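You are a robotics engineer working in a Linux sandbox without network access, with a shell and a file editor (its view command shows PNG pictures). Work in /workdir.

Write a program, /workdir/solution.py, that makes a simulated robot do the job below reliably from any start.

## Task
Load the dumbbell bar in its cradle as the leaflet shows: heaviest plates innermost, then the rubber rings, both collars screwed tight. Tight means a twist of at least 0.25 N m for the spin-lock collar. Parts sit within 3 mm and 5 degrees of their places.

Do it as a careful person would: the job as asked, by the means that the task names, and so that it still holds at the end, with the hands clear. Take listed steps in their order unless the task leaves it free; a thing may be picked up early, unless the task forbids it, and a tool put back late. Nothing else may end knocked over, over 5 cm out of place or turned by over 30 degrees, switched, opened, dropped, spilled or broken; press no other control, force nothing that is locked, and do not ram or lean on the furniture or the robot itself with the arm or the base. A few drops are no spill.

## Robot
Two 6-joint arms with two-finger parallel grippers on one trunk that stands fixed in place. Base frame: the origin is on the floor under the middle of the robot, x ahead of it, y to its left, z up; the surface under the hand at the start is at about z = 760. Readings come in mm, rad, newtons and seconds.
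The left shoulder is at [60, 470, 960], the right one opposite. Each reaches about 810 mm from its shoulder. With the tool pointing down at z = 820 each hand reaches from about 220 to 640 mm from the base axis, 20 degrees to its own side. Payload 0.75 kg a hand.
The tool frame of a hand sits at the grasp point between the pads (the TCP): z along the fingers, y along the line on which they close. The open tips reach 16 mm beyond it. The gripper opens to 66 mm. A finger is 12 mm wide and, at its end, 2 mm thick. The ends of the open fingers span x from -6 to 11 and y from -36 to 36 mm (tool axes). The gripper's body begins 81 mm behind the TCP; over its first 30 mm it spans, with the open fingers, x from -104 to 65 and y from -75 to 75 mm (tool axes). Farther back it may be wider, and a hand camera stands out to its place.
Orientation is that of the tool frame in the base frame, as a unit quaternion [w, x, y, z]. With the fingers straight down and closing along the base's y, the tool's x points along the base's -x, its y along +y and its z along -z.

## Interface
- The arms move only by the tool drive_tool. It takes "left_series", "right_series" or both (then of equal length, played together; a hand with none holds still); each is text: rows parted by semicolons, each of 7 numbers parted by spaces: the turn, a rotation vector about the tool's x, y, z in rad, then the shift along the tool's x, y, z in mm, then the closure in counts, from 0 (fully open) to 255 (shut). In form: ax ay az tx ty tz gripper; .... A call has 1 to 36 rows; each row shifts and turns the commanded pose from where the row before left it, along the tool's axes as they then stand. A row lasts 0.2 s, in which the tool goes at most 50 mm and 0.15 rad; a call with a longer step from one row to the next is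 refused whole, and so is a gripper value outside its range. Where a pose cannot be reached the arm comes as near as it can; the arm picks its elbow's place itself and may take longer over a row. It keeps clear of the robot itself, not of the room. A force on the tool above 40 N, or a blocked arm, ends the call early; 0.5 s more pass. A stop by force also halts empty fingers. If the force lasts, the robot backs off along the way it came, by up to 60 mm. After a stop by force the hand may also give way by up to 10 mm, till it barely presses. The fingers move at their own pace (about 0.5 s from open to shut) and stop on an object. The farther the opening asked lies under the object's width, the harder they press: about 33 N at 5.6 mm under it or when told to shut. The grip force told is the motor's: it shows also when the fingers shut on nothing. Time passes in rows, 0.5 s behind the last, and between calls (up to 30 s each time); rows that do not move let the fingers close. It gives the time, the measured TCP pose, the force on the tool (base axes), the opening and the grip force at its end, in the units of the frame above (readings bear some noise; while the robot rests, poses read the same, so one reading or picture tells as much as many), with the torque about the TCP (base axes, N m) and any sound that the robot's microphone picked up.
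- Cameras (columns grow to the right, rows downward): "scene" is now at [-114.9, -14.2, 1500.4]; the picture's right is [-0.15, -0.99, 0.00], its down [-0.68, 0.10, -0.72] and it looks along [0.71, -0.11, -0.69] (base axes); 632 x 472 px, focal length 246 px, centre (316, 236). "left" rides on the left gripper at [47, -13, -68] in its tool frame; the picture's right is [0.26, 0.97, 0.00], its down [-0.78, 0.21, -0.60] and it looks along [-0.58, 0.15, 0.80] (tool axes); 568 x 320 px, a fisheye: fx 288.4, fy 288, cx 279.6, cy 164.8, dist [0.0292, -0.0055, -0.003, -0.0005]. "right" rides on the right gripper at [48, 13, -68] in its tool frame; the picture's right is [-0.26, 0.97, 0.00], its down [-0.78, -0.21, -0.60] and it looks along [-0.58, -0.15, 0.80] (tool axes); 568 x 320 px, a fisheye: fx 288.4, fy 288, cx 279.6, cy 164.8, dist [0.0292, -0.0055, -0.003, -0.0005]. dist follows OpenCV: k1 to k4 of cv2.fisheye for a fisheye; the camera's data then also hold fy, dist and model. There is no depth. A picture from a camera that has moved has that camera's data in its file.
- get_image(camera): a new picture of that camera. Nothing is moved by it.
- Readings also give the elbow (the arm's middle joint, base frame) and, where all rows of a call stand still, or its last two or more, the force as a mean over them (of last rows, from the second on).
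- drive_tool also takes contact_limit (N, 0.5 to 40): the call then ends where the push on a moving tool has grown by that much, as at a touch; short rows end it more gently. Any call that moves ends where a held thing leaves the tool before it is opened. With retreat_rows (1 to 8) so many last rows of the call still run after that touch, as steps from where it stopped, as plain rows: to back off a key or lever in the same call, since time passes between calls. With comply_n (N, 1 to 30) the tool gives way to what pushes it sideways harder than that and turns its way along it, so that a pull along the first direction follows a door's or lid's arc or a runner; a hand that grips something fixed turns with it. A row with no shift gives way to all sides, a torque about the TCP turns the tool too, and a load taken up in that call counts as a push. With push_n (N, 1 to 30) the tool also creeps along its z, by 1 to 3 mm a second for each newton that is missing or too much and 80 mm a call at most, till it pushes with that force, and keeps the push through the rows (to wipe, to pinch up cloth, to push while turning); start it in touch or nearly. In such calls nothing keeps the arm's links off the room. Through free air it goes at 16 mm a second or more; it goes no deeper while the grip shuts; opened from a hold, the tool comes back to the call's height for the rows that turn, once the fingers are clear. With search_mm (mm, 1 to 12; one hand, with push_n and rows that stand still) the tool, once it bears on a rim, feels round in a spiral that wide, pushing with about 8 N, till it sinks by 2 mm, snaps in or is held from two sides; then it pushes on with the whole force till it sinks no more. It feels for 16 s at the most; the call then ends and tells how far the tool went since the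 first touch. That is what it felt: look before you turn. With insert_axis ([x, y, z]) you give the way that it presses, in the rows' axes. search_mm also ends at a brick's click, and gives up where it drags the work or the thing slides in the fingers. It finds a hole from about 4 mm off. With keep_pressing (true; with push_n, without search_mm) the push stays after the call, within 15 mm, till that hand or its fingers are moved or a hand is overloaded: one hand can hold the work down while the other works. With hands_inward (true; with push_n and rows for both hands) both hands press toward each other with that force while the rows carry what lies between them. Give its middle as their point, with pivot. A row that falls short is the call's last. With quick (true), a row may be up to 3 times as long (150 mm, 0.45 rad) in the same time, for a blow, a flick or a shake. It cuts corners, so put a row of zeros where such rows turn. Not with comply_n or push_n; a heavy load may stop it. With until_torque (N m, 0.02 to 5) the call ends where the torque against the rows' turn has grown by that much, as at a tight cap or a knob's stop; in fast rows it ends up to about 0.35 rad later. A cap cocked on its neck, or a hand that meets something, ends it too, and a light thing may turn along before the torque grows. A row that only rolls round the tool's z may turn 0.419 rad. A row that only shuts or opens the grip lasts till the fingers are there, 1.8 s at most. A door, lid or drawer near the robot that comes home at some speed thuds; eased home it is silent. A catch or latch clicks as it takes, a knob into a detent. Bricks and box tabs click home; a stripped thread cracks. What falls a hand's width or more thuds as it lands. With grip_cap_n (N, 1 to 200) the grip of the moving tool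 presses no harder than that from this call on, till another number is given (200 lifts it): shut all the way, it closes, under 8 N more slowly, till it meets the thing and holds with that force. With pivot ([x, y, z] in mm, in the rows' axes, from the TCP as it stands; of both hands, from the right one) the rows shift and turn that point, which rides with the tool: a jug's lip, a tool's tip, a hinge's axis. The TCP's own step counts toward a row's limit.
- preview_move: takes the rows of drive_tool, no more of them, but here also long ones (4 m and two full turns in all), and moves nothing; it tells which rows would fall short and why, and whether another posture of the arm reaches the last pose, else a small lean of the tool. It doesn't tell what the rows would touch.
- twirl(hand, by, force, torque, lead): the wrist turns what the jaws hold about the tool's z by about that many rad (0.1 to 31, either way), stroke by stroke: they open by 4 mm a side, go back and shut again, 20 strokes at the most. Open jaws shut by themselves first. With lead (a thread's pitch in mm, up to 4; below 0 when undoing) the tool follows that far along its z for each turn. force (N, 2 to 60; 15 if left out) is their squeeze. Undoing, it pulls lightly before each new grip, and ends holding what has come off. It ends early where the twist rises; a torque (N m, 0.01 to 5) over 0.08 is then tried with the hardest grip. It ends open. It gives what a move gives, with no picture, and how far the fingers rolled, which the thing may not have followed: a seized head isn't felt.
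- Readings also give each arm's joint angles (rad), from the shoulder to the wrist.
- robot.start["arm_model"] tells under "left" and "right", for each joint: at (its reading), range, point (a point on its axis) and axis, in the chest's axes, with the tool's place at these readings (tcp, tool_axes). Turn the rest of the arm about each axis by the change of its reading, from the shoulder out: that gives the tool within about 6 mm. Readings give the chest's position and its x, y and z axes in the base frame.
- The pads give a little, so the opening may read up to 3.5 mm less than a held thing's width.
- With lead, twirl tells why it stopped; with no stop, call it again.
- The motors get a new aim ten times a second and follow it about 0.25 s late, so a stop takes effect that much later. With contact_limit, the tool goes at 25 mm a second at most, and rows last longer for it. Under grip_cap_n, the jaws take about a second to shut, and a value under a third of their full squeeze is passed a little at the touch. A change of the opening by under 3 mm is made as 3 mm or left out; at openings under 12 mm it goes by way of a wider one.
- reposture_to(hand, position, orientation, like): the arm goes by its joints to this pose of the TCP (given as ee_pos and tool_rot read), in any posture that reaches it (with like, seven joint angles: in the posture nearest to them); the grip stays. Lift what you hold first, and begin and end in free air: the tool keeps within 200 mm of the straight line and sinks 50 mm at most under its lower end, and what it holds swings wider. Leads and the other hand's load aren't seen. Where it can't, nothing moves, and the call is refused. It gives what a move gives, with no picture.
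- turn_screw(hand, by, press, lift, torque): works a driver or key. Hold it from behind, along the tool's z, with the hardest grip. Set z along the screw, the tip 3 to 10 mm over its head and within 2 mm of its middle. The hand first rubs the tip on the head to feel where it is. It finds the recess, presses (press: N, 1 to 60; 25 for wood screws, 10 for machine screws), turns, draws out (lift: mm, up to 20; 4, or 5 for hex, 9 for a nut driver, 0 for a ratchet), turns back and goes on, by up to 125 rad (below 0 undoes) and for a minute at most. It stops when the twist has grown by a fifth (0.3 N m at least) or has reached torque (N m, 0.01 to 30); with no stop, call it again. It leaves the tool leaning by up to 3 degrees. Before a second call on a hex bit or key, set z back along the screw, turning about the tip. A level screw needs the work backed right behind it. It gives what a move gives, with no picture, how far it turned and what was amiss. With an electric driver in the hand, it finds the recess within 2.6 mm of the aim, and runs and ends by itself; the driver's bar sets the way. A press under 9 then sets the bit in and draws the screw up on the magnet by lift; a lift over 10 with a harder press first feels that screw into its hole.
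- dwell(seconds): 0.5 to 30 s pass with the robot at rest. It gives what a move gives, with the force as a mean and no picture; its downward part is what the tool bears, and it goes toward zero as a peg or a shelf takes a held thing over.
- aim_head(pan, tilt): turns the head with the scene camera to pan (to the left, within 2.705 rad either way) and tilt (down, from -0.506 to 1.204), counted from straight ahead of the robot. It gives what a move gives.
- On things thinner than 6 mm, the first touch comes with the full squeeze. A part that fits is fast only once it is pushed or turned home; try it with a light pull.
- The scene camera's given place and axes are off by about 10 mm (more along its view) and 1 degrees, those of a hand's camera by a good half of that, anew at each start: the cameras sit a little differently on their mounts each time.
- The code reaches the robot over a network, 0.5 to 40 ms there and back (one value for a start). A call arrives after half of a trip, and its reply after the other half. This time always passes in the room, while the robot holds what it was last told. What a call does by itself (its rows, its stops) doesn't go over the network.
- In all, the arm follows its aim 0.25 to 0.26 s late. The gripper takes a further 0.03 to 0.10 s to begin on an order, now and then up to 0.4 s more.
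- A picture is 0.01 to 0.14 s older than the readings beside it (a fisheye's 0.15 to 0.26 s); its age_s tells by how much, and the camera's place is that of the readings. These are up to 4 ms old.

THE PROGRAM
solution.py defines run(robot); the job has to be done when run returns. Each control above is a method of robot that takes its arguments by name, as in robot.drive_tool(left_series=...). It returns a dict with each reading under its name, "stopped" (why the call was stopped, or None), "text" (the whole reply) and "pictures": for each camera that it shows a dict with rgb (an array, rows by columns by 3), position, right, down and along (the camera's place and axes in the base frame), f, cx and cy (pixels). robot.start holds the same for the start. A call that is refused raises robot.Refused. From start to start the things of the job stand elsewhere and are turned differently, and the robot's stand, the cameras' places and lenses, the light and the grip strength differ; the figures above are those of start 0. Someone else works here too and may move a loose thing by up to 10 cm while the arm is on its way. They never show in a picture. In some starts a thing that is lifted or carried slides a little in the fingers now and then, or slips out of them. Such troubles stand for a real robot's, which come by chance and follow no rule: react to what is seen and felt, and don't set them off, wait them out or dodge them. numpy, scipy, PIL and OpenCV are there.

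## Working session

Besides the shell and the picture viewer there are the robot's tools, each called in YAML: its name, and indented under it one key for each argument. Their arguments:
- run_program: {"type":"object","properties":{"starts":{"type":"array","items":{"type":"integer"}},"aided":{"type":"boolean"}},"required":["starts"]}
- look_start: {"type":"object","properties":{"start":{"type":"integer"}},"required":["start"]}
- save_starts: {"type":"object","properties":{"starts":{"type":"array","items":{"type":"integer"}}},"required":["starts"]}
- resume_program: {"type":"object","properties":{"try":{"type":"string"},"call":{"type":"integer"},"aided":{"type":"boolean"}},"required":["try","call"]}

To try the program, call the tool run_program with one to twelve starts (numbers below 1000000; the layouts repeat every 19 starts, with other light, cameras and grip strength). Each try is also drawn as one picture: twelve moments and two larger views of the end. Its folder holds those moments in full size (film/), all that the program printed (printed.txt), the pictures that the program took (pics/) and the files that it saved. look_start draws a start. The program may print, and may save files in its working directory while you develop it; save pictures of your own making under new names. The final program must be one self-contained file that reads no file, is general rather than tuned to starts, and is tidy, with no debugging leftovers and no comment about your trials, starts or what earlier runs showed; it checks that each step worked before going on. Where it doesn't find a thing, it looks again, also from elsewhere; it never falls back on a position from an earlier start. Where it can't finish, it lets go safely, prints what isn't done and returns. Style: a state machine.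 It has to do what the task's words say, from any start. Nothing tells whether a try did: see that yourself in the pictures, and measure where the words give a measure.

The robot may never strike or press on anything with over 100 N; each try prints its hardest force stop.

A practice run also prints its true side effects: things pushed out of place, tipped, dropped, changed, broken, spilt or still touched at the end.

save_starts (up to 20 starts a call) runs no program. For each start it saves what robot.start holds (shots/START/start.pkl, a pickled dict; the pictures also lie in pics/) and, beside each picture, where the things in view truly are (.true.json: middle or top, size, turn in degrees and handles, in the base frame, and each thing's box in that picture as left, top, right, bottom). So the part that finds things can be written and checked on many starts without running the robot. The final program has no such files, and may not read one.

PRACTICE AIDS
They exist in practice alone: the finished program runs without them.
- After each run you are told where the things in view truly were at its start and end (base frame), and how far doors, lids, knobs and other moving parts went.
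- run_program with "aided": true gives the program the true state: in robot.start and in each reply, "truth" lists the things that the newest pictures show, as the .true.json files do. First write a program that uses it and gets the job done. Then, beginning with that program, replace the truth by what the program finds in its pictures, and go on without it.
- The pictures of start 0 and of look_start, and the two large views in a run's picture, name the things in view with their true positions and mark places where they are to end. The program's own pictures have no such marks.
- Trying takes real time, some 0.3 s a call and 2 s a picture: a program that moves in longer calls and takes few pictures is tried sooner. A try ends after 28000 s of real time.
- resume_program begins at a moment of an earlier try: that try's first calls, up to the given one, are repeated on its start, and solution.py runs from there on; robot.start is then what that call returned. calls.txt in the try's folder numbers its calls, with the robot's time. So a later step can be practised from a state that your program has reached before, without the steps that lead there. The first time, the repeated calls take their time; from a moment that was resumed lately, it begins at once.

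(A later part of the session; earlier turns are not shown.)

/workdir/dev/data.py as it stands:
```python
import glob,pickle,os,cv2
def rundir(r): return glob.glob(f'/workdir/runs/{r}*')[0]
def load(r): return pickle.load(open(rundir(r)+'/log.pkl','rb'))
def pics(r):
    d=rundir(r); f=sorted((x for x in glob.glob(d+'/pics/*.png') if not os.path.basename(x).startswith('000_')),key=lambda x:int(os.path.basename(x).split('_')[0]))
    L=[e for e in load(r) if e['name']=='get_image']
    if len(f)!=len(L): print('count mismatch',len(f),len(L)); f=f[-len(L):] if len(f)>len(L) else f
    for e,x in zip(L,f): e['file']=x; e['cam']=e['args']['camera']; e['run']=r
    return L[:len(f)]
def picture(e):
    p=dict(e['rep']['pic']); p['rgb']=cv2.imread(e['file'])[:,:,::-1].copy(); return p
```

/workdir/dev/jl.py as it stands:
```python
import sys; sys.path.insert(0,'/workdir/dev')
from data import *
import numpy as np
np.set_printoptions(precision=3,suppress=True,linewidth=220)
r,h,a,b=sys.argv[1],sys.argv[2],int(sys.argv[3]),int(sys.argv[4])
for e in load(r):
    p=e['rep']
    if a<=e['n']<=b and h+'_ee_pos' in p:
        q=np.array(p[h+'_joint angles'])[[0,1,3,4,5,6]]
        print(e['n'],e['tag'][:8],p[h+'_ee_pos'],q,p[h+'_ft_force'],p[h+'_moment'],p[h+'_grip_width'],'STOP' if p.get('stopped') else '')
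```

run_program:
  starts: [0,1,2,3,4,5,6,7,8,11,13,14]
  aided: true

```text
start 0: the program ran to its end; ended at 314 s after 254 calls; force stops 0; side effects: db blue right is still touched; picture: runs/025_start0/film.png
truly, at the start (base frame, mm): change plate middle [348.0, 327.0, 815.0], turned 88.0 degrees; change plate middle [348.0, 235.0, 833.0], turned 87.0 degrees; rubber ring middle [349.0, 189.0, 794.0], turned 88.0 degrees; change plate middle [349.0, 143.0, 803.0], turned 88.0 degrees; change plate middle [349.0, 97.0, 825.0], turned 87.0 degrees; change plate middle [355.0, -65.0, 825.0], turned 172.0 degrees; rubber ring middle [355.0, -111.0, 794.0], turned 172.0 degrees; change plate middle [355.0, -157.0, 803.0], turned 172.0 degrees; change plate middle [355.0, -203.0, 833.0], turned 170.0 degrees; change plate middle [355.0, -295.0, 815.0], turned 172.0 degrees; spin-lock collar middle [348.0, 281.0, 796.0], turned -89.0 degrees; spin-lock collar middle [355.0, -249.0, 796.0], turned -91.0 degrees; plate holder middle [358.0, -180.0, 797.0], turned -90.0 degrees; dumbbell bar middle [525.0, 20.0, 850.0], turned -90.0 degrees; plate holder middle [352.0, 212.0, 797.0], turned -90.0 degrees; loading cradle middle [525.0, 20.0, 812.0], turned -90.0 degrees
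truly, at the end (base frame, mm): change plate middle [348.0, 327.0, 816.0], turned 53.0 degrees; change plate middle [524.0, 102.0, 849.0], turned -178.0 degrees; rubber ring middle [349.0, 189.0, 794.0], turned -89.0 degrees; change plate middle [349.0, 143.0, 804.0], turned 100.0 degrees; change plate middle [524.0, 112.0, 849.0], turned 2.0 degrees; change plate middle [526.0, -70.0, 849.0], turned -179.0 degrees; rubber ring middle [355.0, -111.0, 794.0], turned 7.0 degrees; change plate middle [355.0, -157.0, 804.0], turned 15.0 degrees; change plate middle [526.0, -60.0, 849.0], turned -179.0 degrees; change plate middle [355.0, -295.0, 816.0], turned 156.0 degrees; spin-lock collar middle [348.0, 281.0, 796.0], turned -89.0 degrees; spin-lock collar middle [355.0, -249.0, 796.0], turned -91.0 degrees; dumbbell bar middle [525.0, 20.0, 850.0], turned -89.0 degrees; loading cradle middle [525.0, 20.0, 812.0], turned -90.0 degrees; plate holder middle [358.0, -180.0, 797.0], turned -90.0 degrees; dumbbell leaflet middle [788.0, -64.0, 893.0], turned -89.0 degrees
truly, parts that move: table box left latch turns from 0 (shut) to 150 (open) degrees: 148 at the start, 148 to 148 on the way, 148 at the end

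start 1: the program ran to its end; ended at 311 s after 246 calls; force stops 0; side effects: db blue right is still touched; picture: runs/025_start1/film.png
truly, at the start (base frame, mm): change plate middle [300.0, 384.0, 815.0], turned 86.0 degrees; change plate middle [296.0, 292.0, 833.0], turned 86.0 degrees; rubber ring middle [294.0, 246.0, 794.0], turned 86.0 degrees; change plate middle [293.0, 200.0, 803.0], turned 86.0 degrees; change plate middle [291.0, 154.0, 825.0], turned 86.0 degrees; change plate middle [305.0, -15.0, 825.0], turned 172.0 degrees; rubber ring middle [305.0, -61.0, 794.0], turned 172.0 degrees; change plate middle [305.0, -107.0, 803.0], turned 172.0 degrees; change plate middle [305.0, -153.0, 833.0], turned 170.0 degrees; change plate middle [305.0, -245.0, 815.0], turned 172.0 degrees; spin-lock collar middle [298.0, 338.0, 796.0], turned -92.0 degrees; spin-lock collar middle [305.0, -199.0, 796.0], turned -91.0 degrees; plate holder middle [308.0, -130.0, 797.0], turned -90.0 degrees; dumbbell bar middle [475.0, 70.0, 850.0], turned -90.0 degrees; plate holder middle [298.0, 269.0, 797.0], turned -92.0 degrees; loading cradle middle [475.0, 70.0, 812.0], turned -90.0 degrees
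truly, at the end (base frame, mm): change plate middle [300.0, 384.0, 816.0], turned 57.0 degrees; change plate middle [477.0, 157.0, 849.0], turned -11.0 degrees; rubber ring middle [294.0, 246.0, 794.0], turned 86.0 degrees; change plate middle [293.0, 200.0, 804.0], turned 94.0 degrees; change plate middle [477.0, 170.0, 849.0], turned -12.0 degrees; change plate middle [476.0, -22.0, 849.0], turned 0.0 degrees; rubber ring middle [305.0, -61.0, 794.0], turned -175.0 degrees; change plate middle [305.0, -107.0, 804.0], turned 166.0 degrees; change plate middle [476.0, -12.0, 849.0], turned 0.0 degrees; change plate middle [305.0, -245.0, 816.0], turned 162.0 degrees; spin-lock collar middle [298.0, 338.0, 796.0], turned -92.0 degrees; spin-lock collar middle [305.0, -199.0, 796.0], turned -91.0 degrees; dumbbell bar middle [476.0, 68.0, 850.0], turned -90.0 degrees; loading cradle middle [475.0, 69.0, 812.0], turned -90.0 degrees; plate holder middle [308.0, -130.0, 797.0], turned -90.0 degrees; dumbbell leaflet middle [727.0, 61.0, 893.0], turned -73.0 degrees
truly, parts that move: table box left latch turns from 0 (shut) to 150 (open) degrees: 148 at the start, 148 to 148 on the way, 148 at the end

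start 2: the program ran to its end; ended at 339 s after 273 calls; force stops 0; side effects: db blue right is still touched; picture: runs/025_start2/film.png
truly, at the start (base frame, mm): change plate middle [340.0, 330.0, 815.0], turned 89.0 degrees; change plate middle [346.0, 238.0, 833.0], turned 89.0 degrees; rubber ring middle [348.0, 192.0, 794.0], turned 89.0 degrees; change plate middle [351.0, 146.0, 803.0], turned 89.0 degrees; change plate middle [354.0, 101.0, 825.0], turned 89.0 degrees; change plate middle [355.0, -65.0, 825.0], turned 172.0 degrees; rubber ring middle [355.0, -111.0, 794.0], turned 172.0 degrees; change plate middle [355.0, -157.0, 803.0], turned 172.0 degrees; change plate middle [355.0, -203.0, 833.0], turned 170.0 degrees; change plate middle [355.0, -295.0, 815.0], turned 172.0 degrees; spin-lock collar middle [343.0, 284.0, 796.0], turned -85.0 degrees; spin-lock collar middle [355.0, -249.0, 796.0], turned -91.0 degrees; plate holder middle [358.0, -180.0, 797.0], turned -90.0 degrees; plate holder middle [350.0, 215.0, 797.0], turned -87.0 degrees; dumbbell bar middle [525.0, 20.0, 850.0], turned -90.0 degrees; loading cradle middle [525.0, 20.0, 812.0], turned -90.0 degrees
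truly, at the end (base frame, mm): change plate middle [340.0, 330.0, 816.0], turned 28.0 degrees; change plate middle [525.0, 100.0, 849.0], turned 0.0 degrees; rubber ring middle [348.0, 192.0, 794.0], turned -11.0 degrees; change plate middle [351.0, 146.0, 804.0], turned 9.0 degrees; change plate middle [525.0, 110.0, 849.0], turned 180.0 degrees; change plate middle [524.0, -70.0, 849.0], turned 180.0 degrees; rubber ring middle [355.0, -112.0, 794.0], turned -3.0 degrees; change plate middle [355.0, -158.0, 804.0], turned -2.0 degrees; change plate middle [524.0, -60.0, 849.0], turned 0.0 degrees; change plate middle [355.0, -296.0, 816.0], turned -168.0 degrees; spin-lock collar middle [343.0, 284.0, 796.0], turned -86.0 degrees; spin-lock collar middle [355.0, -250.0, 796.0], turned -91.0 degrees; dumbbell bar middle [524.0, 20.0, 850.0], turned -90.0 degrees; loading cradle middle [525.0, 20.0, 812.0], turned -90.0 degrees; plate holder middle [358.0, -181.0, 797.0], turned -90.0 degrees; dumbbell leaflet middle [794.0, -4.0, 893.0], turned -80.0 degrees
truly, parts that move: table box left latch turns from 0 (shut) to 150 (open) degrees: 148 at the start, 148 to 148 on the way, 148 at the end
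Trouble in lift: the 0.75 kg plate has slid in the fingers

start 3: the program ran to its end; ended at 328 s after 260 calls; force stops 0; side effects: db blue right is still touched; picture: runs/025_start3/film.png
truly, at the start (base frame, mm): change plate middle [355.0, 335.0, 815.0], turned 88.0 degrees; change plate middle [355.0, 243.0, 833.0], turned 87.0 degrees; rubber ring middle [355.0, 197.0, 794.0], turned 88.0 degrees; change plate middle [355.0, 151.0, 803.0], turned 88.0 degrees; change plate middle [355.0, 105.0, 825.0], turned 88.0 degrees; change plate middle [355.0, -65.0, 825.0], turned 172.0 degrees; rubber ring middle [355.0, -111.0, 794.0], turned 172.0 degrees; change plate middle [355.0, -157.0, 803.0], turned 172.0 degrees; change plate middle [355.0, -203.0, 833.0], turned 170.0 degrees; change plate middle [355.0, -295.0, 815.0], turned 172.0 degrees; spin-lock collar middle [355.0, 289.0, 796.0], turned -89.0 degrees; spin-lock collar middle [355.0, -249.0, 796.0], turned -91.0 degrees; plate holder middle [358.0, -180.0, 797.0], turned -90.0 degrees; dumbbell bar middle [525.0, 20.0, 850.0], turned -90.0 degrees; plate holder middle [358.0, 220.0, 797.0], turned -90.0 degrees; loading cradle middle [525.0, 20.0, 812.0], turned -90.0 degrees
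truly, at the end (base frame, mm): change plate middle [355.0, 335.0, 816.0], turned 44.0 degrees; change plate middle [524.0, 102.0, 849.0], turned 0.0 degrees; rubber ring middle [355.0, 197.0, 794.0], turned -19.0 degrees; change plate middle [355.0, 151.0, 804.0], turned 21.0 degrees; change plate middle [524.0, 112.0, 849.0], turned 180.0 degrees; change plate middle [524.0, -70.0, 849.0], turned 2.0 degrees; rubber ring middle [355.0, -111.0, 794.0], turned 4.0 degrees; change plate middle [355.0, -157.0, 804.0], turned 7.0 degrees; change plate middle [524.0, -60.0, 849.0], turned 2.0 degrees; change plate middle [355.0, -295.0, 816.0], turned 26.0 degrees; spin-lock collar middle [355.0, 289.0, 796.0], turned -91.0 degrees; spin-lock collar middle [355.0, -249.0, 796.0], turned -91.0 degrees; dumbbell bar middle [524.0, 20.0, 850.0], turned -90.0 degrees; loading cradle middle [525.0, 20.0, 812.0], turned -90.0 degrees; plate holder middle [358.0, -180.0, 797.0], turned -90.0 degrees; dumbbell leaflet middle [780.0, -82.0, 893.0], turned -78.0 degrees
truly, parts that move: table box left latch turns from 0 (shut) to 150 (open) degrees: 148 at the start, 148 to 148 on the way, 148 at the end

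start 4: the program ran to its end; ended at 311 s after 253 calls; force stops 0; side effects: db blue right is still touched; picture: runs/025_start4/film.png
truly, at the start (base frame, mm): change plate middle [355.0, 335.0, 815.0], turned 88.0 degrees; change plate middle [355.0, 243.0, 833.0], turned 87.0 degrees; rubber ring middle [355.0, 197.0, 794.0], turned 88.0 degrees; change plate middle [355.0, 151.0, 803.0], turned 88.0 degrees; change plate middle [355.0, 105.0, 825.0], turned 88.0 degrees; change plate middle [355.0, -65.0, 825.0], turned 172.0 degrees; rubber ring middle [355.0, -111.0, 794.0], turned 172.0 degrees; change plate middle [355.0, -157.0, 803.0], turned 172.0 degrees; change plate middle [355.0, -203.0, 833.0], turned 170.0 degrees; change plate middle [355.0, -295.0, 815.0], turned 172.0 degrees; spin-lock collar middle [355.0, 289.0, 796.0], turned -89.0 degrees; spin-lock collar middle [355.0, -249.0, 796.0], turned -91.0 degrees; plate holder middle [358.0, -180.0, 797.0], turned -90.0 degrees; plate holder middle [358.0, 220.0, 797.0], turned -90.0 degrees; dumbbell bar middle [525.0, 20.0, 850.0], turned -90.0 degrees; loading cradle middle [525.0, 20.0, 812.0], turned -90.0 degrees
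truly, at the end (base frame, mm): change plate middle [355.0, 335.0, 816.0], turned 10.0 degrees; change plate middle [524.0, 100.0, 849.0], turned 180.0 degrees; rubber ring middle [355.0, 197.0, 794.0], turned 175.0 degrees; change plate middle [355.0, 151.0, 804.0], turned 176.0 degrees; change plate middle [524.0, 110.0, 849.0], turned 0.0 degrees; change plate middle [524.0, -70.0, 849.0], turned -180.0 degrees; rubber ring middle [355.0, -111.0, 794.0], turned -101.0 degrees; change plate middle [355.0, -157.0, 804.0], turned 136.0 degrees; change plate middle [524.0, -60.0, 849.0], turned -180.0 degrees; change plate middle [355.0, -295.0, 816.0], turned 107.0 degrees; spin-lock collar middle [355.0, 289.0, 796.0], turned -89.0 degrees; spin-lock collar middle [355.0, -249.0, 796.0], turned -91.0 degrees; dumbbell bar middle [524.0, 20.0, 850.0], turned -90.0 degrees; loading cradle middle [525.0, 20.0, 812.0], turned -90.0 degrees; plate holder middle [358.0, -180.0, 797.0], turned -90.0 degrees; dumbbell leaflet middle [785.0, 93.0, 893.0], turned -100.0 degrees
truly, parts that move: table box left latch turns from 0 (shut) to 150 (open) degrees: 148 at the start, 148 to 148 on the way, 148 at the end

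start 5: the program ran to its end; ended at 304 s after 247 calls; force stops 0; side effects: db blue right is still touched; picture: runs/025_start5/film.png
truly, at the start (base frame, mm): change plate middle [305.0, 385.0, 815.0], turned 88.0 degrees; change plate middle [305.0, 293.0, 833.0], turned 87.0 degrees; rubber ring middle [305.0, 247.0, 794.0], turned 88.0 degrees; change plate middle [305.0, 201.0, 803.0], turned 88.0 degrees; change plate middle [305.0, 155.0, 825.0], turned 88.0 degrees; change plate middle [305.0, -15.0, 825.0], turned 172.0 degrees; rubber ring middle [305.0, -61.0, 794.0], turned 172.0 degrees; change plate middle [305.0, -107.0, 803.0], turned 172.0 degrees; change plate middle [305.0, -153.0, 833.0], turned 170.0 degrees; change plate middle [305.0, -245.0, 815.0], turned 172.0 degrees; spin-lock collar middle [305.0, 339.0, 796.0], turned -89.0 degrees; spin-lock collar middle [305.0, -199.0, 796.0], turned -91.0 degrees; plate holder middle [308.0, -130.0, 797.0], turned -90.0 degrees; dumbbell bar middle [475.0, 70.0, 850.0], turned -90.0 degrees; loading cradle middle [475.0, 70.0, 812.0], turned -90.0 degrees; plate holder middle [308.0, 270.0, 797.0], turned -90.0 degrees
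truly, at the end (base frame, mm): change plate middle [305.0, 385.0, 816.0], turned -150.0 degrees; change plate middle [474.0, 150.0, 849.0], turned 0.0 degrees; rubber ring middle [305.0, 247.0, 794.0], turned -78.0 degrees; change plate middle [305.0, 201.0, 804.0], turned 2.0 degrees; change plate middle [474.0, 160.0, 849.0], turned 0.0 degrees; change plate middle [474.0, -20.0, 849.0], turned 0.0 degrees; rubber ring middle [305.0, -61.0, 794.0], turned -154.0 degrees; change plate middle [305.0, -107.0, 804.0], turned 24.0 degrees; change plate middle [474.0, -10.0, 849.0], turned 0.0 degrees; change plate middle [305.0, -245.0, 816.0], turned 7.0 degrees; spin-lock collar middle [305.0, 339.0, 796.0], turned -89.0 degrees; spin-lock collar middle [305.0, -199.0, 796.0], turned -91.0 degrees; dumbbell bar middle [474.0, 70.0, 850.0], turned -90.0 degrees; loading cradle middle [475.0, 70.0, 812.0], turned -90.0 degrees; plate holder middle [308.0, -130.0, 797.0], turned -90.0 degrees; dumbbell leaflet middle [741.0, 35.0, 893.0], turned -76.0 degrees
truly, parts that move: table box left latch turns from 0 (shut) to 150 (open) degrees: 148 at the start, 148 to 148 on the way, 148 at the end

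start 6: the program ran to its end; ended at 249 s after 210 calls; force stops 0; side effects: none; picture: runs/025_start6/film.png
truly, at the start (base frame, mm): change plate middle [305.0, 385.0, 815.0], turned 88.0 degrees; change plate middle [305.0, 293.0, 833.0], turned 87.0 degrees; rubber ring middle [305.0, 247.0, 794.0], turned 88.0 degrees; change plate middle [305.0, 201.0, 803.0], turned 88.0 degrees; change plate middle [305.0, 155.0, 825.0], turned 88.0 degrees; change plate middle [294.0, -12.0, 825.0], turned 175.0 degrees; rubber ring middle [296.0, -58.0, 794.0], turned 175.0 degrees; change plate middle [298.0, -104.0, 803.0], turned 175.0 degrees; change plate middle [301.0, -150.0, 833.0], turned 173.0 degrees; change plate middle [305.0, -242.0, 815.0], turned 175.0 degrees; spin-lock collar middle [305.0, 339.0, 796.0], turned -89.0 degrees; spin-lock collar middle [303.0, -196.0, 796.0], turned -88.0 degrees; plate holder middle [302.0, -127.0, 797.0], turned -87.0 degrees; dumbbell bar middle [475.0, 70.0, 850.0], turned -90.0 degrees; loading cradle middle [475.0, 70.0, 812.0], turned -90.0 degrees; plate holder middle [308.0, 270.0, 797.0], turned -90.0 degrees
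truly, at the end (base frame, mm): change plate middle [305.0, 385.0, 816.0], turned 1.0 degrees; change plate middle [474.0, 152.0, 849.0], turned 3.0 degrees; rubber ring middle [305.0, 247.0, 794.0], turned 3.0 degrees; change plate middle [305.0, 201.0, 804.0], turned 173.0 degrees; change plate middle [305.0, 155.0, 826.0], turned 177.0 degrees; change plate middle [294.0, -12.0, 826.0], turned -177.0 degrees; rubber ring middle [296.0, -58.0, 794.0], turned -177.0 degrees; change plate middle [299.0, -104.0, 804.0], turned -177.0 degrees; change plate middle [299.0, -149.0, 833.0], turned -177.0 degrees; change plate middle [305.0, -242.0, 816.0], turned 3.0 degrees; spin-lock collar middle [305.0, 339.0, 796.0], turned -89.0 degrees; spin-lock collar middle [303.0, -195.0, 796.0], turned -87.0 degrees; plate holder middle [308.0, 270.0, 797.0], turned -90.0 degrees; table box left latch middle [587.0, -327.0, 879.0], turned to 148.0 degrees (shut 0.0, open 150.0); teal t-shirt middle [348.0, -636.0, 790.0], its own corners (two of the hem, then the upper outer ends) [[271.0, -615.0, 762.0], [337.0, -664.0, 765.0], [336.0, -721.0, 761.0], [293.0, -546.0, 761.0]], the middle of its top edge [447.0, -660.0, 769.0], 18% lying open; storage box middle [590.0, -500.0, 840.0], turned -89.0 degrees
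truly, parts that move: table box left latch turns from 0 (shut) to 150 (open) degrees: 148 at the start, 148 to 148 on the way, 148 at the end
Trouble in aim: the right end of the bar is not where it was
Trouble in aim: the right end of the bar is not where it was
Trouble in aim: the right end of the bar is not where it was
Trouble in aim: the right end of the bar is not where it was
Trouble in aim: the right end of the bar is not where it was
Trouble in aim: the right end of the bar is not where it was
Trouble in aim: the right end of the bar is not where it was
Stopped, as the right end of the bar is not where it was. Not done: right 1 kg plate, left 0.75 kg plate, right 0.75 kg plate, left 0.5 kg plate, right 0.5 kg plate, left 0.25 kg plate, right 0.25 kg plate, left rubber ring, right rubber ring, left collar, right collar

start 7: the program ran to its end; ended at 327 s after 260 calls; force stops 0; side effects: db blue right is still touched; picture: runs/025_start7/film.png
truly, at the start (base frame, mm): change plate middle [297.0, 388.0, 815.0], turned 89.0 degrees; change plate middle [299.0, 296.0, 833.0], turned 88.0 degrees; rubber ring middle [301.0, 250.0, 794.0], turned 89.0 degrees; change plate middle [302.0, 204.0, 803.0], turned 89.0 degrees; change plate middle [303.0, 158.0, 825.0], turned 88.0 degrees; change plate middle [305.0, -15.0, 825.0], turned 172.0 degrees; rubber ring middle [305.0, -61.0, 794.0], turned 172.0 degrees; change plate middle [305.0, -107.0, 803.0], turned 172.0 degrees; change plate middle [305.0, -153.0, 833.0], turned 170.0 degrees; change plate middle [305.0, -245.0, 815.0], turned 172.0 degrees; spin-lock collar middle [298.0, 342.0, 796.0], turned -87.0 degrees; spin-lock collar middle [305.0, -199.0, 796.0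], turned -91.0 degrees; plate holder middle [308.0, -130.0, 797.0], turned -90.0 degrees; dumbbell bar middle [475.0, 70.0, 850.0], turned -90.0 degrees; plate holder middle [303.0, 273.0, 797.0], turned -88.0 degrees; loading cradle middle [475.0, 70.0, 812.0], turned -90.0 degrees
truly, at the end (base frame, mm): change plate middle [297.0, 388.0, 816.0], turned 154.0 degrees; change plate middle [474.0, 150.0, 849.0], turned -180.0 degrees; rubber ring middle [301.0, 250.0, 794.0], turned -28.0 degrees; change plate middle [302.0, 204.0, 804.0], turned 17.0 degrees; change plate middle [474.0, 160.0, 849.0], turned 1.0 degrees; change plate middle [476.0, -20.0, 849.0], turned 176.0 degrees; rubber ring middle [305.0, -61.0, 794.0], turned 98.0 degrees; change plate middle [305.0, -107.0, 803.0], turned 98.0 degrees; change plate middle [475.0, -10.0, 849.0], turned 178.0 degrees; change plate middle [305.0, -245.0, 816.0], turned 141.0 degrees; spin-lock collar middle [298.0, 342.0, 796.0], turned -87.0 degrees; spin-lock collar middle [305.0, -199.0, 796.0], turned -91.0 degrees; dumbbell bar middle [475.0, 70.0, 850.0], turned -89.0 degrees; loading cradle middle [475.0, 70.0, 812.0], turned -90.0 degrees; plate holder middle [308.0, -130.0, 797.0], turned -90.0 degrees; dumbbell leaflet middle [728.0, -11.0, 893.0], turned -97.0 degrees
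truly, parts that move: table box left latch turns from 0 (shut) to 150 (open) degrees: 148 at the start, 148 to 148 on the way, 148 at the end

start 8: the program ran to its end; ended at 360 s after 288 calls; force stops 0; side effects: db blue right is still touched; picture: runs/025_start8/film.png
truly, at the start (base frame, mm): change plate middle [305.0, 385.0, 815.0], turned 88.0 degrees; change plate middle [305.0, 293.0, 833.0], turned 87.0 degrees; rubber ring middle [305.0, 247.0, 794.0], turned 88.0 degrees; change plate middle [305.0, 201.0, 803.0], turned 88.0 degrees; change plate middle [305.0, 155.0, 825.0], turned 88.0 degrees; change plate middle [302.0, -15.0, 825.0], turned 172.0 degrees; rubber ring middle [301.0, -61.0, 794.0], turned 172.0 degrees; change plate middle [301.0, -107.0, 803.0], turned 172.0 degrees; change plate middle [301.0, -153.0, 833.0], turned 170.0 degrees; change plate middle [300.0, -245.0, 815.0], turned 172.0 degrees; spin-lock collar middle [305.0, 339.0, 796.0], turned -89.0 degrees; spin-lock collar middle [301.0, -199.0, 796.0], turned -91.0 degrees; dumbbell bar middle [475.0, 70.0, 850.0], turned -90.0 degrees; plate holder middle [308.0, 270.0, 797.0], turned -90.0 degrees; plate holder middle [304.0, -130.0, 797.0], turned -90.0 degrees; loading cradle middle [475.0, 70.0, 812.0], turned -90.0 degrees
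truly, at the end (base frame, mm): change plate middle [305.0, 387.0, 816.0], turned 0.0 degrees; change plate middle [476.0, 151.0, 849.0], turned 180.0 degrees; rubber ring middle [305.0, 249.0, 794.0], turned -2.0 degrees; change plate middle [305.0, 203.0, 804.0], turned 0.0 degrees; change plate middle [476.0, 162.0, 849.0], turned 0.0 degrees; change plate middle [474.0, -19.0, 849.0], turned 179.0 degrees; rubber ring middle [301.0, -61.0, 794.0], turned 8.0 degrees; change plate middle [301.0, -107.0, 804.0], turned 5.0 degrees; change plate middle [474.0, -9.0, 849.0], turned 179.0 degrees; change plate middle [300.0, -245.0, 816.0], turned 137.0 degrees; spin-lock collar middle [305.0, 340.0, 796.0], turned -90.0 degrees; spin-lock collar middle [301.0, -199.0, 796.0], turned -92.0 degrees; dumbbell bar middle [475.0, 71.0, 850.0], turned -91.0 degrees; loading cradle middle [475.0, 70.0, 812.0], turned -90.0 degrees; plate holder middle [304.0, -130.0, 797.0], turned -90.0 degrees; dumbbell leaflet middle [736.0, 75.0, 893.0], turned -101.0 degrees
truly, parts that move: table box left latch turns from 0 (shut) to 150 (open) degrees: 148 at the start, 148 to 148 on the way, 148 at the end

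start 11: the program ran to its end; ended at 345 s after 307 calls; force stops 0; side effects: db blue right is still touched; picture: runs/025_start11/film.png
truly, at the start (base frame, mm): change plate middle [305.0, 485.0, 815.0], turned 88.0 degrees; change plate middle [305.0, 393.0, 833.0], turned 87.0 degrees; rubber ring middle [305.0, 347.0, 794.0], turned 88.0 degrees; change plate middle [305.0, 301.0, 803.0], turned 88.0 degrees; change plate middle [305.0, 255.0, 825.0], turned 88.0 degrees; change plate middle [305.0, 85.0, 825.0], turned 172.0 degrees; rubber ring middle [305.0, 39.0, 794.0], turned 172.0 degrees; change plate middle [305.0, -7.0, 803.0], turned 172.0 degrees; change plate middle [305.0, -53.0, 833.0], turned 170.0 degrees; change plate middle [305.0, -145.0, 815.0], turned 172.0 degrees; spin-lock collar middle [305.0, 439.0, 796.0], turned -89.0 degrees; spin-lock collar middle [305.0, -99.0, 796.0], turned -91.0 degrees; teal t-shirt middle [348.0, -535.0, 790.0], its own corners (two of the hem, then the upper outer ends) [[271.0, -515.0, 762.0], [337.0, -564.0, 765.0], [336.0, -621.0, 761.0], [293.0, -446.0, 761.0]], the middle of its top edge [447.0, -560.0, 769.0], 18% lying open; table box right latch middle [593.0, -573.0, 879.0], turned to 148.0 degrees (shut 0.0, open 150.0); storage box middle [590.0, -400.0, 840.0], turned -89.0 degrees; table box left latch middle [587.0, -227.0, 879.0], turned to 148.0 degrees (shut 0.0, open 150.0)
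truly, at the end (base frame, mm): change plate middle [305.0, 485.0, 816.0], turned 118.0 degrees; change plate middle [475.0, 250.0, 849.0], turned 180.0 degrees; rubber ring middle [305.0, 347.0, 794.0], turned 12.0 degrees; change plate middle [305.0, 301.0, 804.0], turned 29.0 degrees; change plate middle [475.0, 260.0, 849.0], turned 180.0 degrees; change plate middle [310.0, 83.0, 853.0], turned 10.0 degrees; rubber ring middle [305.0, 39.0, 794.0], turned -177.0 degrees; change plate middle [305.0, -7.0, 804.0], turned -179.0 degrees; change plate middle [474.0, 90.0, 849.0], turned 1.0 degrees; change plate middle [305.0, -145.0, 816.0], turned -180.0 degrees; spin-lock collar middle [305.0, 439.0, 796.0], turned -89.0 degrees; spin-lock collar middle [305.0, -99.0, 796.0], turned -93.0 degrees; plate holder middle [308.0, -30.0, 797.0], turned -90.0 degrees; dumbbell bar middle [475.0, 170.0, 850.0], turned -90.0 degrees; loading cradle middle [475.0, 170.0, 812.0], turned -90.0 degrees; plate holder middle [308.0, 370.0, 797.0], turned -90.0 degrees
truly, parts that move: table box right latch turns from 0 (shut) to 150 (open) degrees: 148 at the start, 148 to 148 on the way, 148 at the end; table box left latch turns from 0 (shut) to 150 (open) degrees: 148 at the start, 148 to 148 on the way, 148 at the end
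Trouble in aim: the 0.75 kg plate has slid in the fingers
Trouble in put_back: the right arm was stopped: out of reach
Trouble in put_back: the right arm was stopped: out of reach
Trouble in put_back: the right arm cannot reach [198.  98. 882.]
Trouble in recover: the right arm cannot reach [198.  98. 878.]
Trouble in recover: the right arm was stopped: out of reach
Trouble in recover: the right arm was stopped: out of reach
Trouble in give_up: the right arm was stopped: out of reach
Stopped, as the right arm was stopped: out of reach. Not done: right 0.75 kg plate, left 0.5 kg plate, right 0.5 kg plate, left 0.25 kg plate, right 0.25 kg plate, left rubber ring, right rubber ring, left collar, right collar

start 13: the program ran to its end; ended at 349 s after 287 calls; force stops 0; side effects: db blue right is still touched; picture: runs/025_start13/film.png
truly, at the start (base frame, mm): change plate middle [295.0, 227.0, 815.0], turned 87.0 degrees; change plate middle [294.0, 135.0, 833.0], turned 87.0 degrees; rubber ring middle [294.0, 89.0, 794.0], turned 87.0 degrees; change plate middle [293.0, 43.0, 803.0], turned 87.0 degrees; change plate middle [293.0, -3.0, 825.0], turned 87.0 degrees; change plate middle [305.0, -165.0, 825.0], turned 172.0 degrees; rubber ring middle [305.0, -211.0, 794.0], turned 172.0 degrees; change plate middle [305.0, -257.0, 803.0], turned 172.0 degrees; change plate middle [305.0, -303.0, 833.0], turned 170.0 degrees; change plate middle [305.0, -395.0, 815.0], turned 172.0 degrees; spin-lock collar middle [295.0, 181.0, 796.0], turned -90.0 degrees; spin-lock collar middle [305.0, -349.0, 796.0], turned -91.0 degrees; plate holder middle [297.0, 112.0, 797.0], turned -91.0 degrees; dumbbell bar middle [475.0, -80.0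, 850.0], turned -90.0 degrees; loading cradle middle [475.0, -80.0, 812.0], turned -90.0 degrees; plate holder middle [308.0, -280.0, 797.0], turned -90.0 degrees
truly, at the end (base frame, mm): change plate middle [295.0, 228.0, 816.0], turned 1.0 degrees; change plate middle [475.0, -3.0, 849.0], turned -9.0 degrees; rubber ring middle [294.0, 90.0, 794.0], turned 177.0 degrees; change plate middle [293.0, 44.0, 804.0], turned 178.0 degrees; change plate middle [476.0, 7.0, 849.0], turned -6.0 degrees; change plate middle [469.0, -174.0, 849.0], turned -3.0 degrees; rubber ring middle [305.0, -211.0, 794.0], turned -79.0 degrees; change plate middle [305.0, -257.0, 804.0], turned -47.0 degrees; change plate middle [469.0, -164.0, 849.0], turned 177.0 degrees; change plate middle [305.0, -395.0, 816.0], turned -117.0 degrees; spin-lock collar middle [295.0, 182.0, 796.0], turned -90.0 degrees; spin-lock collar middle [305.0, -349.0, 796.0], turned -92.0 degrees; dumbbell bar middle [472.0, -84.0, 850.0], turned -92.0 degrees; loading cradle middle [472.0, -83.0, 812.0], turned -92.0 degrees; plate holder middle [308.0, -280.0, 797.0], turned -90.0 degrees; dumbbell leaflet middle [736.0, -61.0, 893.0], turned -83.0 degrees
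truly, parts that move: table box left latch turns from 0 (shut) to 150 (open) degrees: 148 at the start, 148 to 148 on the way, 148 at the end

start 14: the program ran to its end; ended at 328 s after 267 calls; force stops 0; side effects: db blue right is still touched; picture: runs/025_start14/film.png
truly, at the start (base frame, mm): change plate middle [305.0, 235.0, 815.0], turned 88.0 degrees; change plate middle [305.0, 143.0, 833.0], turned 87.0 degrees; rubber ring middle [305.0, 97.0, 794.0], turned 88.0 degrees; change plate middle [305.0, 51.0, 803.0], turned 88.0 degrees; change plate middle [305.0, 5.0, 825.0], turned 88.0 degrees; change plate middle [305.0, -165.0, 825.0], turned 172.0 degrees; rubber ring middle [305.0, -211.0, 794.0], turned 172.0 degrees; change plate middle [305.0, -257.0, 803.0], turned 172.0 degrees; change plate middle [305.0, -303.0, 833.0], turned 170.0 degrees; change plate middle [305.0, -395.0, 815.0], turned 172.0 degrees; spin-lock collar middle [305.0, 189.0, 796.0], turned -89.0 degrees; spin-lock collar middle [305.0, -349.0, 796.0], turned -91.0 degrees; table box left latch middle [587.0, -477.0, 879.0], turned to 148.0 degrees (shut 0.0, open 150.0); plate holder middle [308.0, 120.0, 797.0], turned -90.0 degrees; dumbbell bar middle [475.0, -80.0, 850.0], turned -90.0 degrees; plate holder middle [308.0, -280.0, 797.0], turned -90.0 degrees
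truly, at the end (base frame, mm): change plate middle [305.0, 235.0, 816.0], turned 111.0 degrees; change plate middle [475.0, 1.0, 849.0], turned 180.0 degrees; rubber ring middle [305.0, 97.0, 794.0], turned 38.0 degrees; change plate middle [305.0, 51.0, 804.0], turned 21.0 degrees; change plate middle [474.0, 11.0, 849.0], turned 180.0 degrees; change plate middle [474.0, -170.0, 849.0], turned 0.0 degrees; rubber ring middle [305.0, -211.0, 794.0], turned -136.0 degrees; change plate middle [305.0, -257.0, 804.0], turned -177.0 degrees; change plate middle [474.0, -160.0, 849.0], turned 180.0 degrees; change plate middle [305.0, -395.0, 816.0], turned -168.0 degrees; spin-lock collar middle [305.0, 189.0, 796.0], turned -89.0 degrees; spin-lock collar middle [305.0, -349.0, 796.0], turned -91.0 degrees; dumbbell bar middle [474.0, -80.0, 850.0], turned -90.0 degrees; loading cradle middle [475.0, -80.0, 812.0], turned -90.0 degrees; plate holder middle [308.0, -280.0, 797.0], turned -90.0 degrees; dumbbell leaflet middle [730.0, -38.0, 893.0], turned -97.0 degrees
truly, parts that move: table box left latch turns from 0 (shut) to 150 (open) degrees: 148 at the start, 148 to 148 on the way, 148 at the end
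Trouble in lift: the 0.75 kg plate has slid in the fingers
```

```bash
cd /workdir; grep -h VARIANT runs/025*/out.txt | tr '\n' ' '; python3 dev/spin.py 025; python3 dev/jolt.py 025 | cut -c1-170; for s in 2 14 11; do grep -v "      press" runs/025_start$s/out.txt | grep -B4 -m1 '^!!' | cut -c1-200; done; grep -v "      press" runs/025_start6/out.txt | grep -B12 -m1 '^!!' | cut -c1-200
```

```text
VARIANT 0 35 VARIANT 1 28 VARIANT 11 45 VARIANT 13 28 VARIANT 14 15 VARIANT 14 15 VARIANT 2 15 VARIANT 3 45 VARIANT 4 35 VARIANT 5 28 VARIANT 7 45 VARIANT 8 35 025_start0 LB@180 -3/2 | RB@240 -1/-1
025_start1 LB@171 5/-1 | RB@230 1/-1
025_start11 LB@178 -6/-1
025_start13 LB@202 0/2 | RB@262 1/-1
025_start14 LB@172 -4/-1 | RB@249 -0/16
025_start2 LB@195 0/-0 | RB@258 3/16
025_start3 LB@189 0/-1 | RB@241 1/2
025_start4 LB@176 -3/2 | RB@238 -1/-1
025_start5 LB@171 2/1 | RB@228 2/2
025_start6 
025_start7 LB@184 -1/1 | RB@243 -3/-1
025_start8 LB@197 1/0 | RB@274 -2/-1
025_start1 238 step_done 0.75 kg plate  {'LR': 81, 'LB': 91, 'RR': 80, 'RB': 90} -> {'LR': 82, 'LB': 92, 'RB': 101, 'RR': 88} 0 11
025_start13 265 push 0.75 kg plate  {'LR': 80, 'LB': 90, 'RR': 81, 'RB': 92} -> {'RB': 95} 0 1
025_start8 198 push 0.75 kg plate  {'LR': 82, 'LB': 92, 'RR': 81} -> {'RR': 84} 0 0
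   refine #118 moved [-1.6 -3.8  0.5] err [ 0.9 -4.6  2.6] n [-1.8 57.   0.8] | 0.86/140 blu0.79 met0.94
   refine #121 moved [-1.6  1.2 -1.8] err [-0.6 -3.4  0.8] n [-1.5 57.   1.1] | 0.85/159 blu0.81 met0.91
== call 127 t=171 real=268 lift left 0.75 kg plate
   held #129 w=9.8 [34.8  0.5 54.1] n [ 0.  -0.  -0.7] err [ 1.4 -2.2  0.8] | 0.49/173 blu0.35 met0.87 ; 0.53/143 blu0.47 met0.68 ; 0.63/130 blu0.62 met0.60 ; 0.79/116 blu0.77 met0.77 ; 0.82/116 blu0.
!! TROUBLE the 0.75 kg plate has slid in the fingers | part [351, 100, 826] y-85 t89 bar [525, 20, 850] y-90 t0 cradle [525, 20, 812] y-90 t0 holder [350, 215, 797] y-87 t0
   refine #185 moved [ 0.9 -2.4  4.1] err [ 7.8 -6.9  0.1] n [  3.5 -56.8   2.8] | 0.86/139 blu0.79 met0.94
   refine #188 moved [-3.9  0.3  0. ] err [ 4.  -6.6  0.1] n [  3.7 -56.8   2.7] | 0.91/154 blu0.88 met0.93
== call 190 t=243 real=393 lift right 0.75 kg plate
   held #192 w=9.6 [27.1 -0.7 63. ] n [-0.   0.  -0.5] err [ 4.3 -5.2  1.3] | 0.38/183 blu0.32 met0.53 ; 0.34/160 blu0.30 met0.43 ; 0.56/117 blu0.48 met0.73 ; 0.55/116 blu0.47 met0.73 ; 0.51/116 blu0.
!! TROUBLE the 0.75 kg plate has slid in the fingers | part [305, -164, 825] y-91 t88 bar [474, -80, 850] y-90 t0 cradle [475, -80, 812] y-90 t0 holder [308, -280, 797] y-90 t0
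   held #202 w=9.9 [22.1 -0.4 36.5] n [2.  0.  0.3] err [-2.7  7.9  2.6] | 0.60/156 blu0.59 met0.60 ; 0.64/153 blu0.66 met0.56 ; 0.68/145 blu0.70 met0.59 ; 0.59/120 blu0.58 met0.56 ; 0.44/98 blu0.44 m
== call 202 t=254 real=420 carry right 0.75 kg plate
== call 205 t=263 real=438 aim right 0.75 kg plate
   held #206 w=9.9 [26.8 -0.4 31.1] n [-0.2 -0.  -0.3] err [-4.5 14.7  2.9] | 0.65/140 blu0.58 met0.81 ; 0.63/138 blu0.55 met0.81 ; 0.65/128 blu0.61 met0.70 ; 0.49/101 blu0.37 met0.87 ; 0.45/96 blu0.3
!! TROUBLE the 0.75 kg plate has slid in the fingers | part [483, -41, 875] y-4 t90 bar [475, 170, 850] y-90 t0 cradle [475, 170, 812] y-90 t0 holder [308, -30, 797] y-90 t0
   bar #76 moved [ 0.6  8.3 16. ] err [ 1.8  2.3 17.2] ax [  0.  -56.9  -3.5] slack [] true [] | 0.76/415 bla0.82 met0.72 rib0.65 thr0.73
== call 76 t=93 real=152 find right 1 kg plate
   find #78 moved [-10.6   8.1  10.7] err [-15.1  -2.3  11.6] n [  1.4 -57.   -1.5] | 0.85/156 met0.88 red0.81
== call 78 t=99 real=158 grasp right 1 kg plate
   refine #80 moved [ -4.8  -7.  -10.6] err [-20.   -9.3   1. ] n [  1.  -57.   -0.2] | 0.86/122 met0.89 red0.80
   refine #83 moved [4.1 2.5 3.2] err [-15.9  -6.8   4.2] n [  1.2 -57.   -1.7] | 0.98/167 met0.93 red0.98
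== call 89 t=110 real=173 lift right 1 kg plate
   held #91 w=9.9 [19.7 -1.3 39.5] n [-0.8  0.  -0.2] err [-15.9  -7.4   4.7] | 0.71/164 met0.76 red0.68 ; 0.73/164 met0.76 red0.71 ; 0.32/128 met0.80 red0.17 ; 0.33/115 met0.79 red0.18 ; 0.35/108 met
== call 91 t=112 real=181 carry right 1 kg plate
== call 94 t=118 real=194 aim right 1 kg plate
   held #95 w=9.9 [20.6 -1.5 39.4] n [-0.3  0.  -0.1] err [-13.4  -4.8   6.8] | 0.78/164 met0.86 red0.74 ; 0.77/163 met0.86 red0.73 ; 0.62/153 met0.58 red0.61 ; 0.34/116 met0.79 red0.20 ; 0.35/106 met
   bar #95 NONE moved [-3.5 12.1  4. ] err [ 1.8  2.3 17.2] ax [  0.  -56.9  -3.5] slack [] true [] | 0.41/85 met0.14 rib0.09 thr0.91
!! TROUBLE the right end of the bar is not where it was | part [489, -116, 869] y-149 t88 bar [475, 70, 850] y-90 t0 cradle [475, 70, 812] y-90 t0 holder [302, -127, 797] y-87 t0
```

```bash
cd /workdir; python3 dev/jl.py 025_start2 left 123 129 | cut -c1-170; python3 dev/jl.py 025_start11 right 198 232 | cut -c1-150 | head -32; cd dev; python3 replay.py 025_start6:95,99,76,91
```

```text
123 grasp 0. [346.3, 95.1, 864.5] [ 1.143  0.424  1.791 -0.782  0.846  1.679] [-0.3, -0.7, -3.8] [0.04, -0.02, 0.04] 37.9 
124 grasp 0. [346.7, 99.5, 865.4] [ 1.143  0.415  1.806 -0.798  0.846  1.691] [3.6, -7.4, -3.7] [-0.17, 0.1, -0.09] 37.9 
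125 grasp 0. [346.5, 99.4, 864.7] [ 1.143  0.419  1.805 -0.794  0.848  1.689] [-2.5, 4.7, 1.1] [0.06, 0.01, 0.04] 37.9 
126 grasp 0. [347.4, 97.1, 864.5] [ 1.143  0.422  1.796 -0.792  0.848  1.689] [-3.4, 6.4, 0.0] [-0.1, 0.0, -0.12] 37.9 
127 grasp 0. [347.3, 97.2, 863.9] [ 1.143  0.428  1.791 -0.791  0.855  1.689] [-1.9, 6.1, -0.2] [-0.14, -0.03, -0.17] 9.8 
128 lift 0.7 [349.5, 96.2, 891.2] [ 1.141  0.382  1.759 -0.752  0.911  1.623] [1.4, -1.5, -5.3] [-0.18, -0.11, -0.15] 9.8 
198 grasp 0. [292.1, 88.5, 866.5] [ 1.408  0.923  0.939 -0.827  1.237  1.695] [0.3, 3.1, -3.3] [0.12, -0.01, 0.11] 37.9 
199 grasp 0. [292.2, 88.4, 867.7] [ 1.408  0.923  0.935 -0.826  1.241  1.695] [-1.0, -0.1, -4.0] [0.13, -0.03, 0.15] 37.9 
200 grasp 0. [291.4, 89.5, 868.0] [ 1.408  0.922  0.935 -0.82   1.237  1.7  ] [1.9, 7.2, -1.5] [0.1, -0.14, 0.04] 9.9 
201 lift 0.7 [292.6, 91.2, 894.7] [ 1.438  0.922  0.909 -0.944  1.302  1.745] [1.6, 12.0, -12.3] [0.13, 0.25, 0.09] 9.9 
203 carry 0. [286.7, 92.0, 959.5] [ 1.484  0.922  0.787 -1.091  1.466  1.691] [0.9, 7.3, -11.7] [0.14, 0.31, 0.19] 9.9 
204 carry 0. [437.9, -24.8, 939.7] [ 1.18   0.913  1.438 -2.019  1.517  2.433] [2.7, 8.5, -13.2] [0.08, 0.2, -0.2] 9.9 
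205 carry 0. [446.9, -25.9, 902.8] [ 1.176  0.883  1.445 -1.845  1.325  2.4  ] [0.3, -2.7, 3.8] [0.05, 1.16, 0.24] 9.9 
207 put_back [436.4, -19.5, 939.6] [ 1.192  0.883  1.436 -1.96   1.454  2.412] [-1.6, -4.3, -5.8] [0.01, 0.46, 0.05] 9.9 
208 put_back [270.7, 93.2, 938.4] [ 1.552  1.077  0.887 -1.583  1.588  1.897] [0.0, -14.3, -2.5] [0.02, 0.15, 0.21] 9.9 
209 put_back [277.0, 91.6, 906.8] [ 1.539  1.147  0.866 -1.592  1.588  1.962] [-0.2, -13.4, -3.6] [0.02, 0.37, 0.06] 9.9 
210 put_back [275.8, 91.1, 901.6] [ 1.543  1.155  0.859 -1.581  1.588  1.969] [0.2, -8.2, -3.8] [0.0, 0.18, 0.24] 9.9 
211 put_back [275.3, 91.6, 893.4] [ 1.543  1.175  0.846 -1.581  1.59   1.979] [-0.9, -13.4, -3.5] [0.04, 0.37, 0.01] 9.9 
212 put_back [275.1, 92.4, 885.5] [ 1.543  1.197  0.829 -1.581  1.59   1.983] [-0.2, -14.9, -2.6] [0.01, 0.36, 0.06] 9.9 
213 put_back [274.3, 92.9, 884.1] [ 1.545  1.206  0.822 -1.592  1.593  1.988] [0.5, -14.4, 2.0] [-0.06, 0.28, 0.09] 9.9 
214 put_back [274.0, 93.4, 883.9] [ 1.545  1.21   0.82  -1.597  1.593  1.988] [-0.8, 2.4, -2.2] [-0.05, 0.14, -0.15] 9.9 
215 put_back [272.9, 92.6, 883.9] [ 1.546  1.21   0.833 -1.607  1.599  2.005] [0.4, 5.4, -1.5] [0.11, 0.21, 0.16] 9.9 
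216 put_back [273.3, 93.4, 883.7] [ 1.546  1.211  0.824 -1.604  1.595  1.986] [-1.4, -11.0, 3.5] [-0.02, -0.18, -0.14] 9.9 
217 put_back [273.4, 93.0, 883.8] [ 1.546  1.213  0.822 -1.602  1.6    1.998] [0.2, -7.8, 2.6] [0.06, -0.03, 0.26] 9.9 
218 put_back [273.1, 92.9, 883.6] [ 1.546  1.213  0.824 -1.606  1.6    2.   ] [-0.1, 3.4, 1.4] [0.06, 0.07, 0.08] 9.9 
219 put_back [272.7, 93.4, 883.5] [ 1.548  1.218  0.817 -1.609  1.602  1.988] [0.2, -9.8, 9.6] [-0.07, -0.23, 0.11] 9.9 
220 put_back [270.8, 92.5, 882.6] [ 1.55   1.216  0.833 -1.625  1.607  2.012] [0.4, 14.6, -6.2] [0.07, -0.06, 0.28] 9.9 
221 put_back [270.8, 92.4, 882.6] [ 1.55   1.216  0.833 -1.625  1.607  2.012] [-0.2, 14.3, -6.5] [0.05, 0.04, 0.28] 9.9 
222 put_back [270.8, 92.2, 882.7] [ 1.55   1.216  0.833 -1.623  1.609  2.012] [-0.4, 5.3, -3.7] [0.05, 0.08, 0.31] 9.9 
223 put_back [270.8, 92.1, 882.7] [ 1.55   1.216  0.833 -1.623  1.609  2.012] [0.1, -1.4, -1.5] [0.03, 0.02, 0.33] 9.9 
224 put_back [270.8, 92.0, 882.7] [ 1.55   1.216  0.833 -1.623  1.609  2.012] [1.5, 4.1, -1.8] [0.0, -0.18, 0.21] 9.9 
225 put_back [270.8, 92.0, 882.7] [ 1.55   1.216  0.833 -1.623  1.609  2.012] [0.0, 4.8, -0.2] [0.03, -0.14, 0.17] 9.9 
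226 put_back [271.8, 93.1, 883.1] [ 1.548  1.216  0.824 -1.614  1.604  1.993] [-1.6, -9.1, -0.3] [0.08, -0.05, -0.09] 9.9 
227 put_back [272.7, 93.1, 883.5] [ 1.548  1.218  0.817 -1.609  1.604  1.988] [-0.1, -8.2, -0.9] [0.02, 0.17, 0.11] 9.9 
228 put_back [272.2, 92.0, 882.6] [ 1.548  1.218  0.829 -1.623  1.611  1.998] [0.3, 7.9, -7.2] [0.05, 0.25, 0.05] 9.9 
229 put_back [273.0, 91.6, 883.2] [ 1.546  1.22   0.82  -1.614  1.611  1.993] [-0.4, -11.6, 1.8] [0.07, -0.07, -0.07] 9.9 
230 put_back [272.6, 92.7, 883.0] [ 1.546  1.225  0.812 -1.62   1.611  1.977] [-1.8, -13.3, 4.5] [-0.08, 0.25, 0.06] 9.9 
231 put_back [272.3, 92.7, 882.8] [ 1.548  1.225  0.815 -1.623  1.611  1.979] [-1.0, 5.3, 0.8] [-0.13, -0.08, -0.04] 9.9 
025_start6 95 aim 1 kg plate ['0.78/164 met0.86 red0.74', '0.77/163 met0.86 red0.73', '0.62/153 met0.58 red0.61', '0.34/116 met0.79 red0.20', '0.35/106 met0.84 red0.20', '0.41/85 met0.14 rib0.09 thr0.91'] [array([20.6, -1.5, 39.4]), 'the right end of the bar is not where it was']
025_start6 99 aim 1 kg plate ['0.77/163 met0.84 red0.73', '0.75/163 met0.81 red0.72', '0.59/144 met0.67 red0.55', '0.39/116 met0.82 red0.26', '0.40/104 met0.84 red0.26', '0.43/91 met0.27 rib0.08 thr0.91'] [array([20.8, -1.5, 39.4]), 'the right end of the bar is not where it was']
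025_start6 76 sight_bar 1 kg plate ['0.76/415 bla0.82 met0.72 rib0.65 thr0.73'] [array([476.8, -75.7, 867.2])]
025_start6 91 lift 1 kg plate ['0.71/164 met0.76 red0.68', '0.73/164 met0.76 red0.71', '0.32/128 met0.80 red0.17', '0.33/115 met0.79 red0.18', '0.35/108 met0.74 red0.22'] [array([19.7, -1.3, 39.5])]
```

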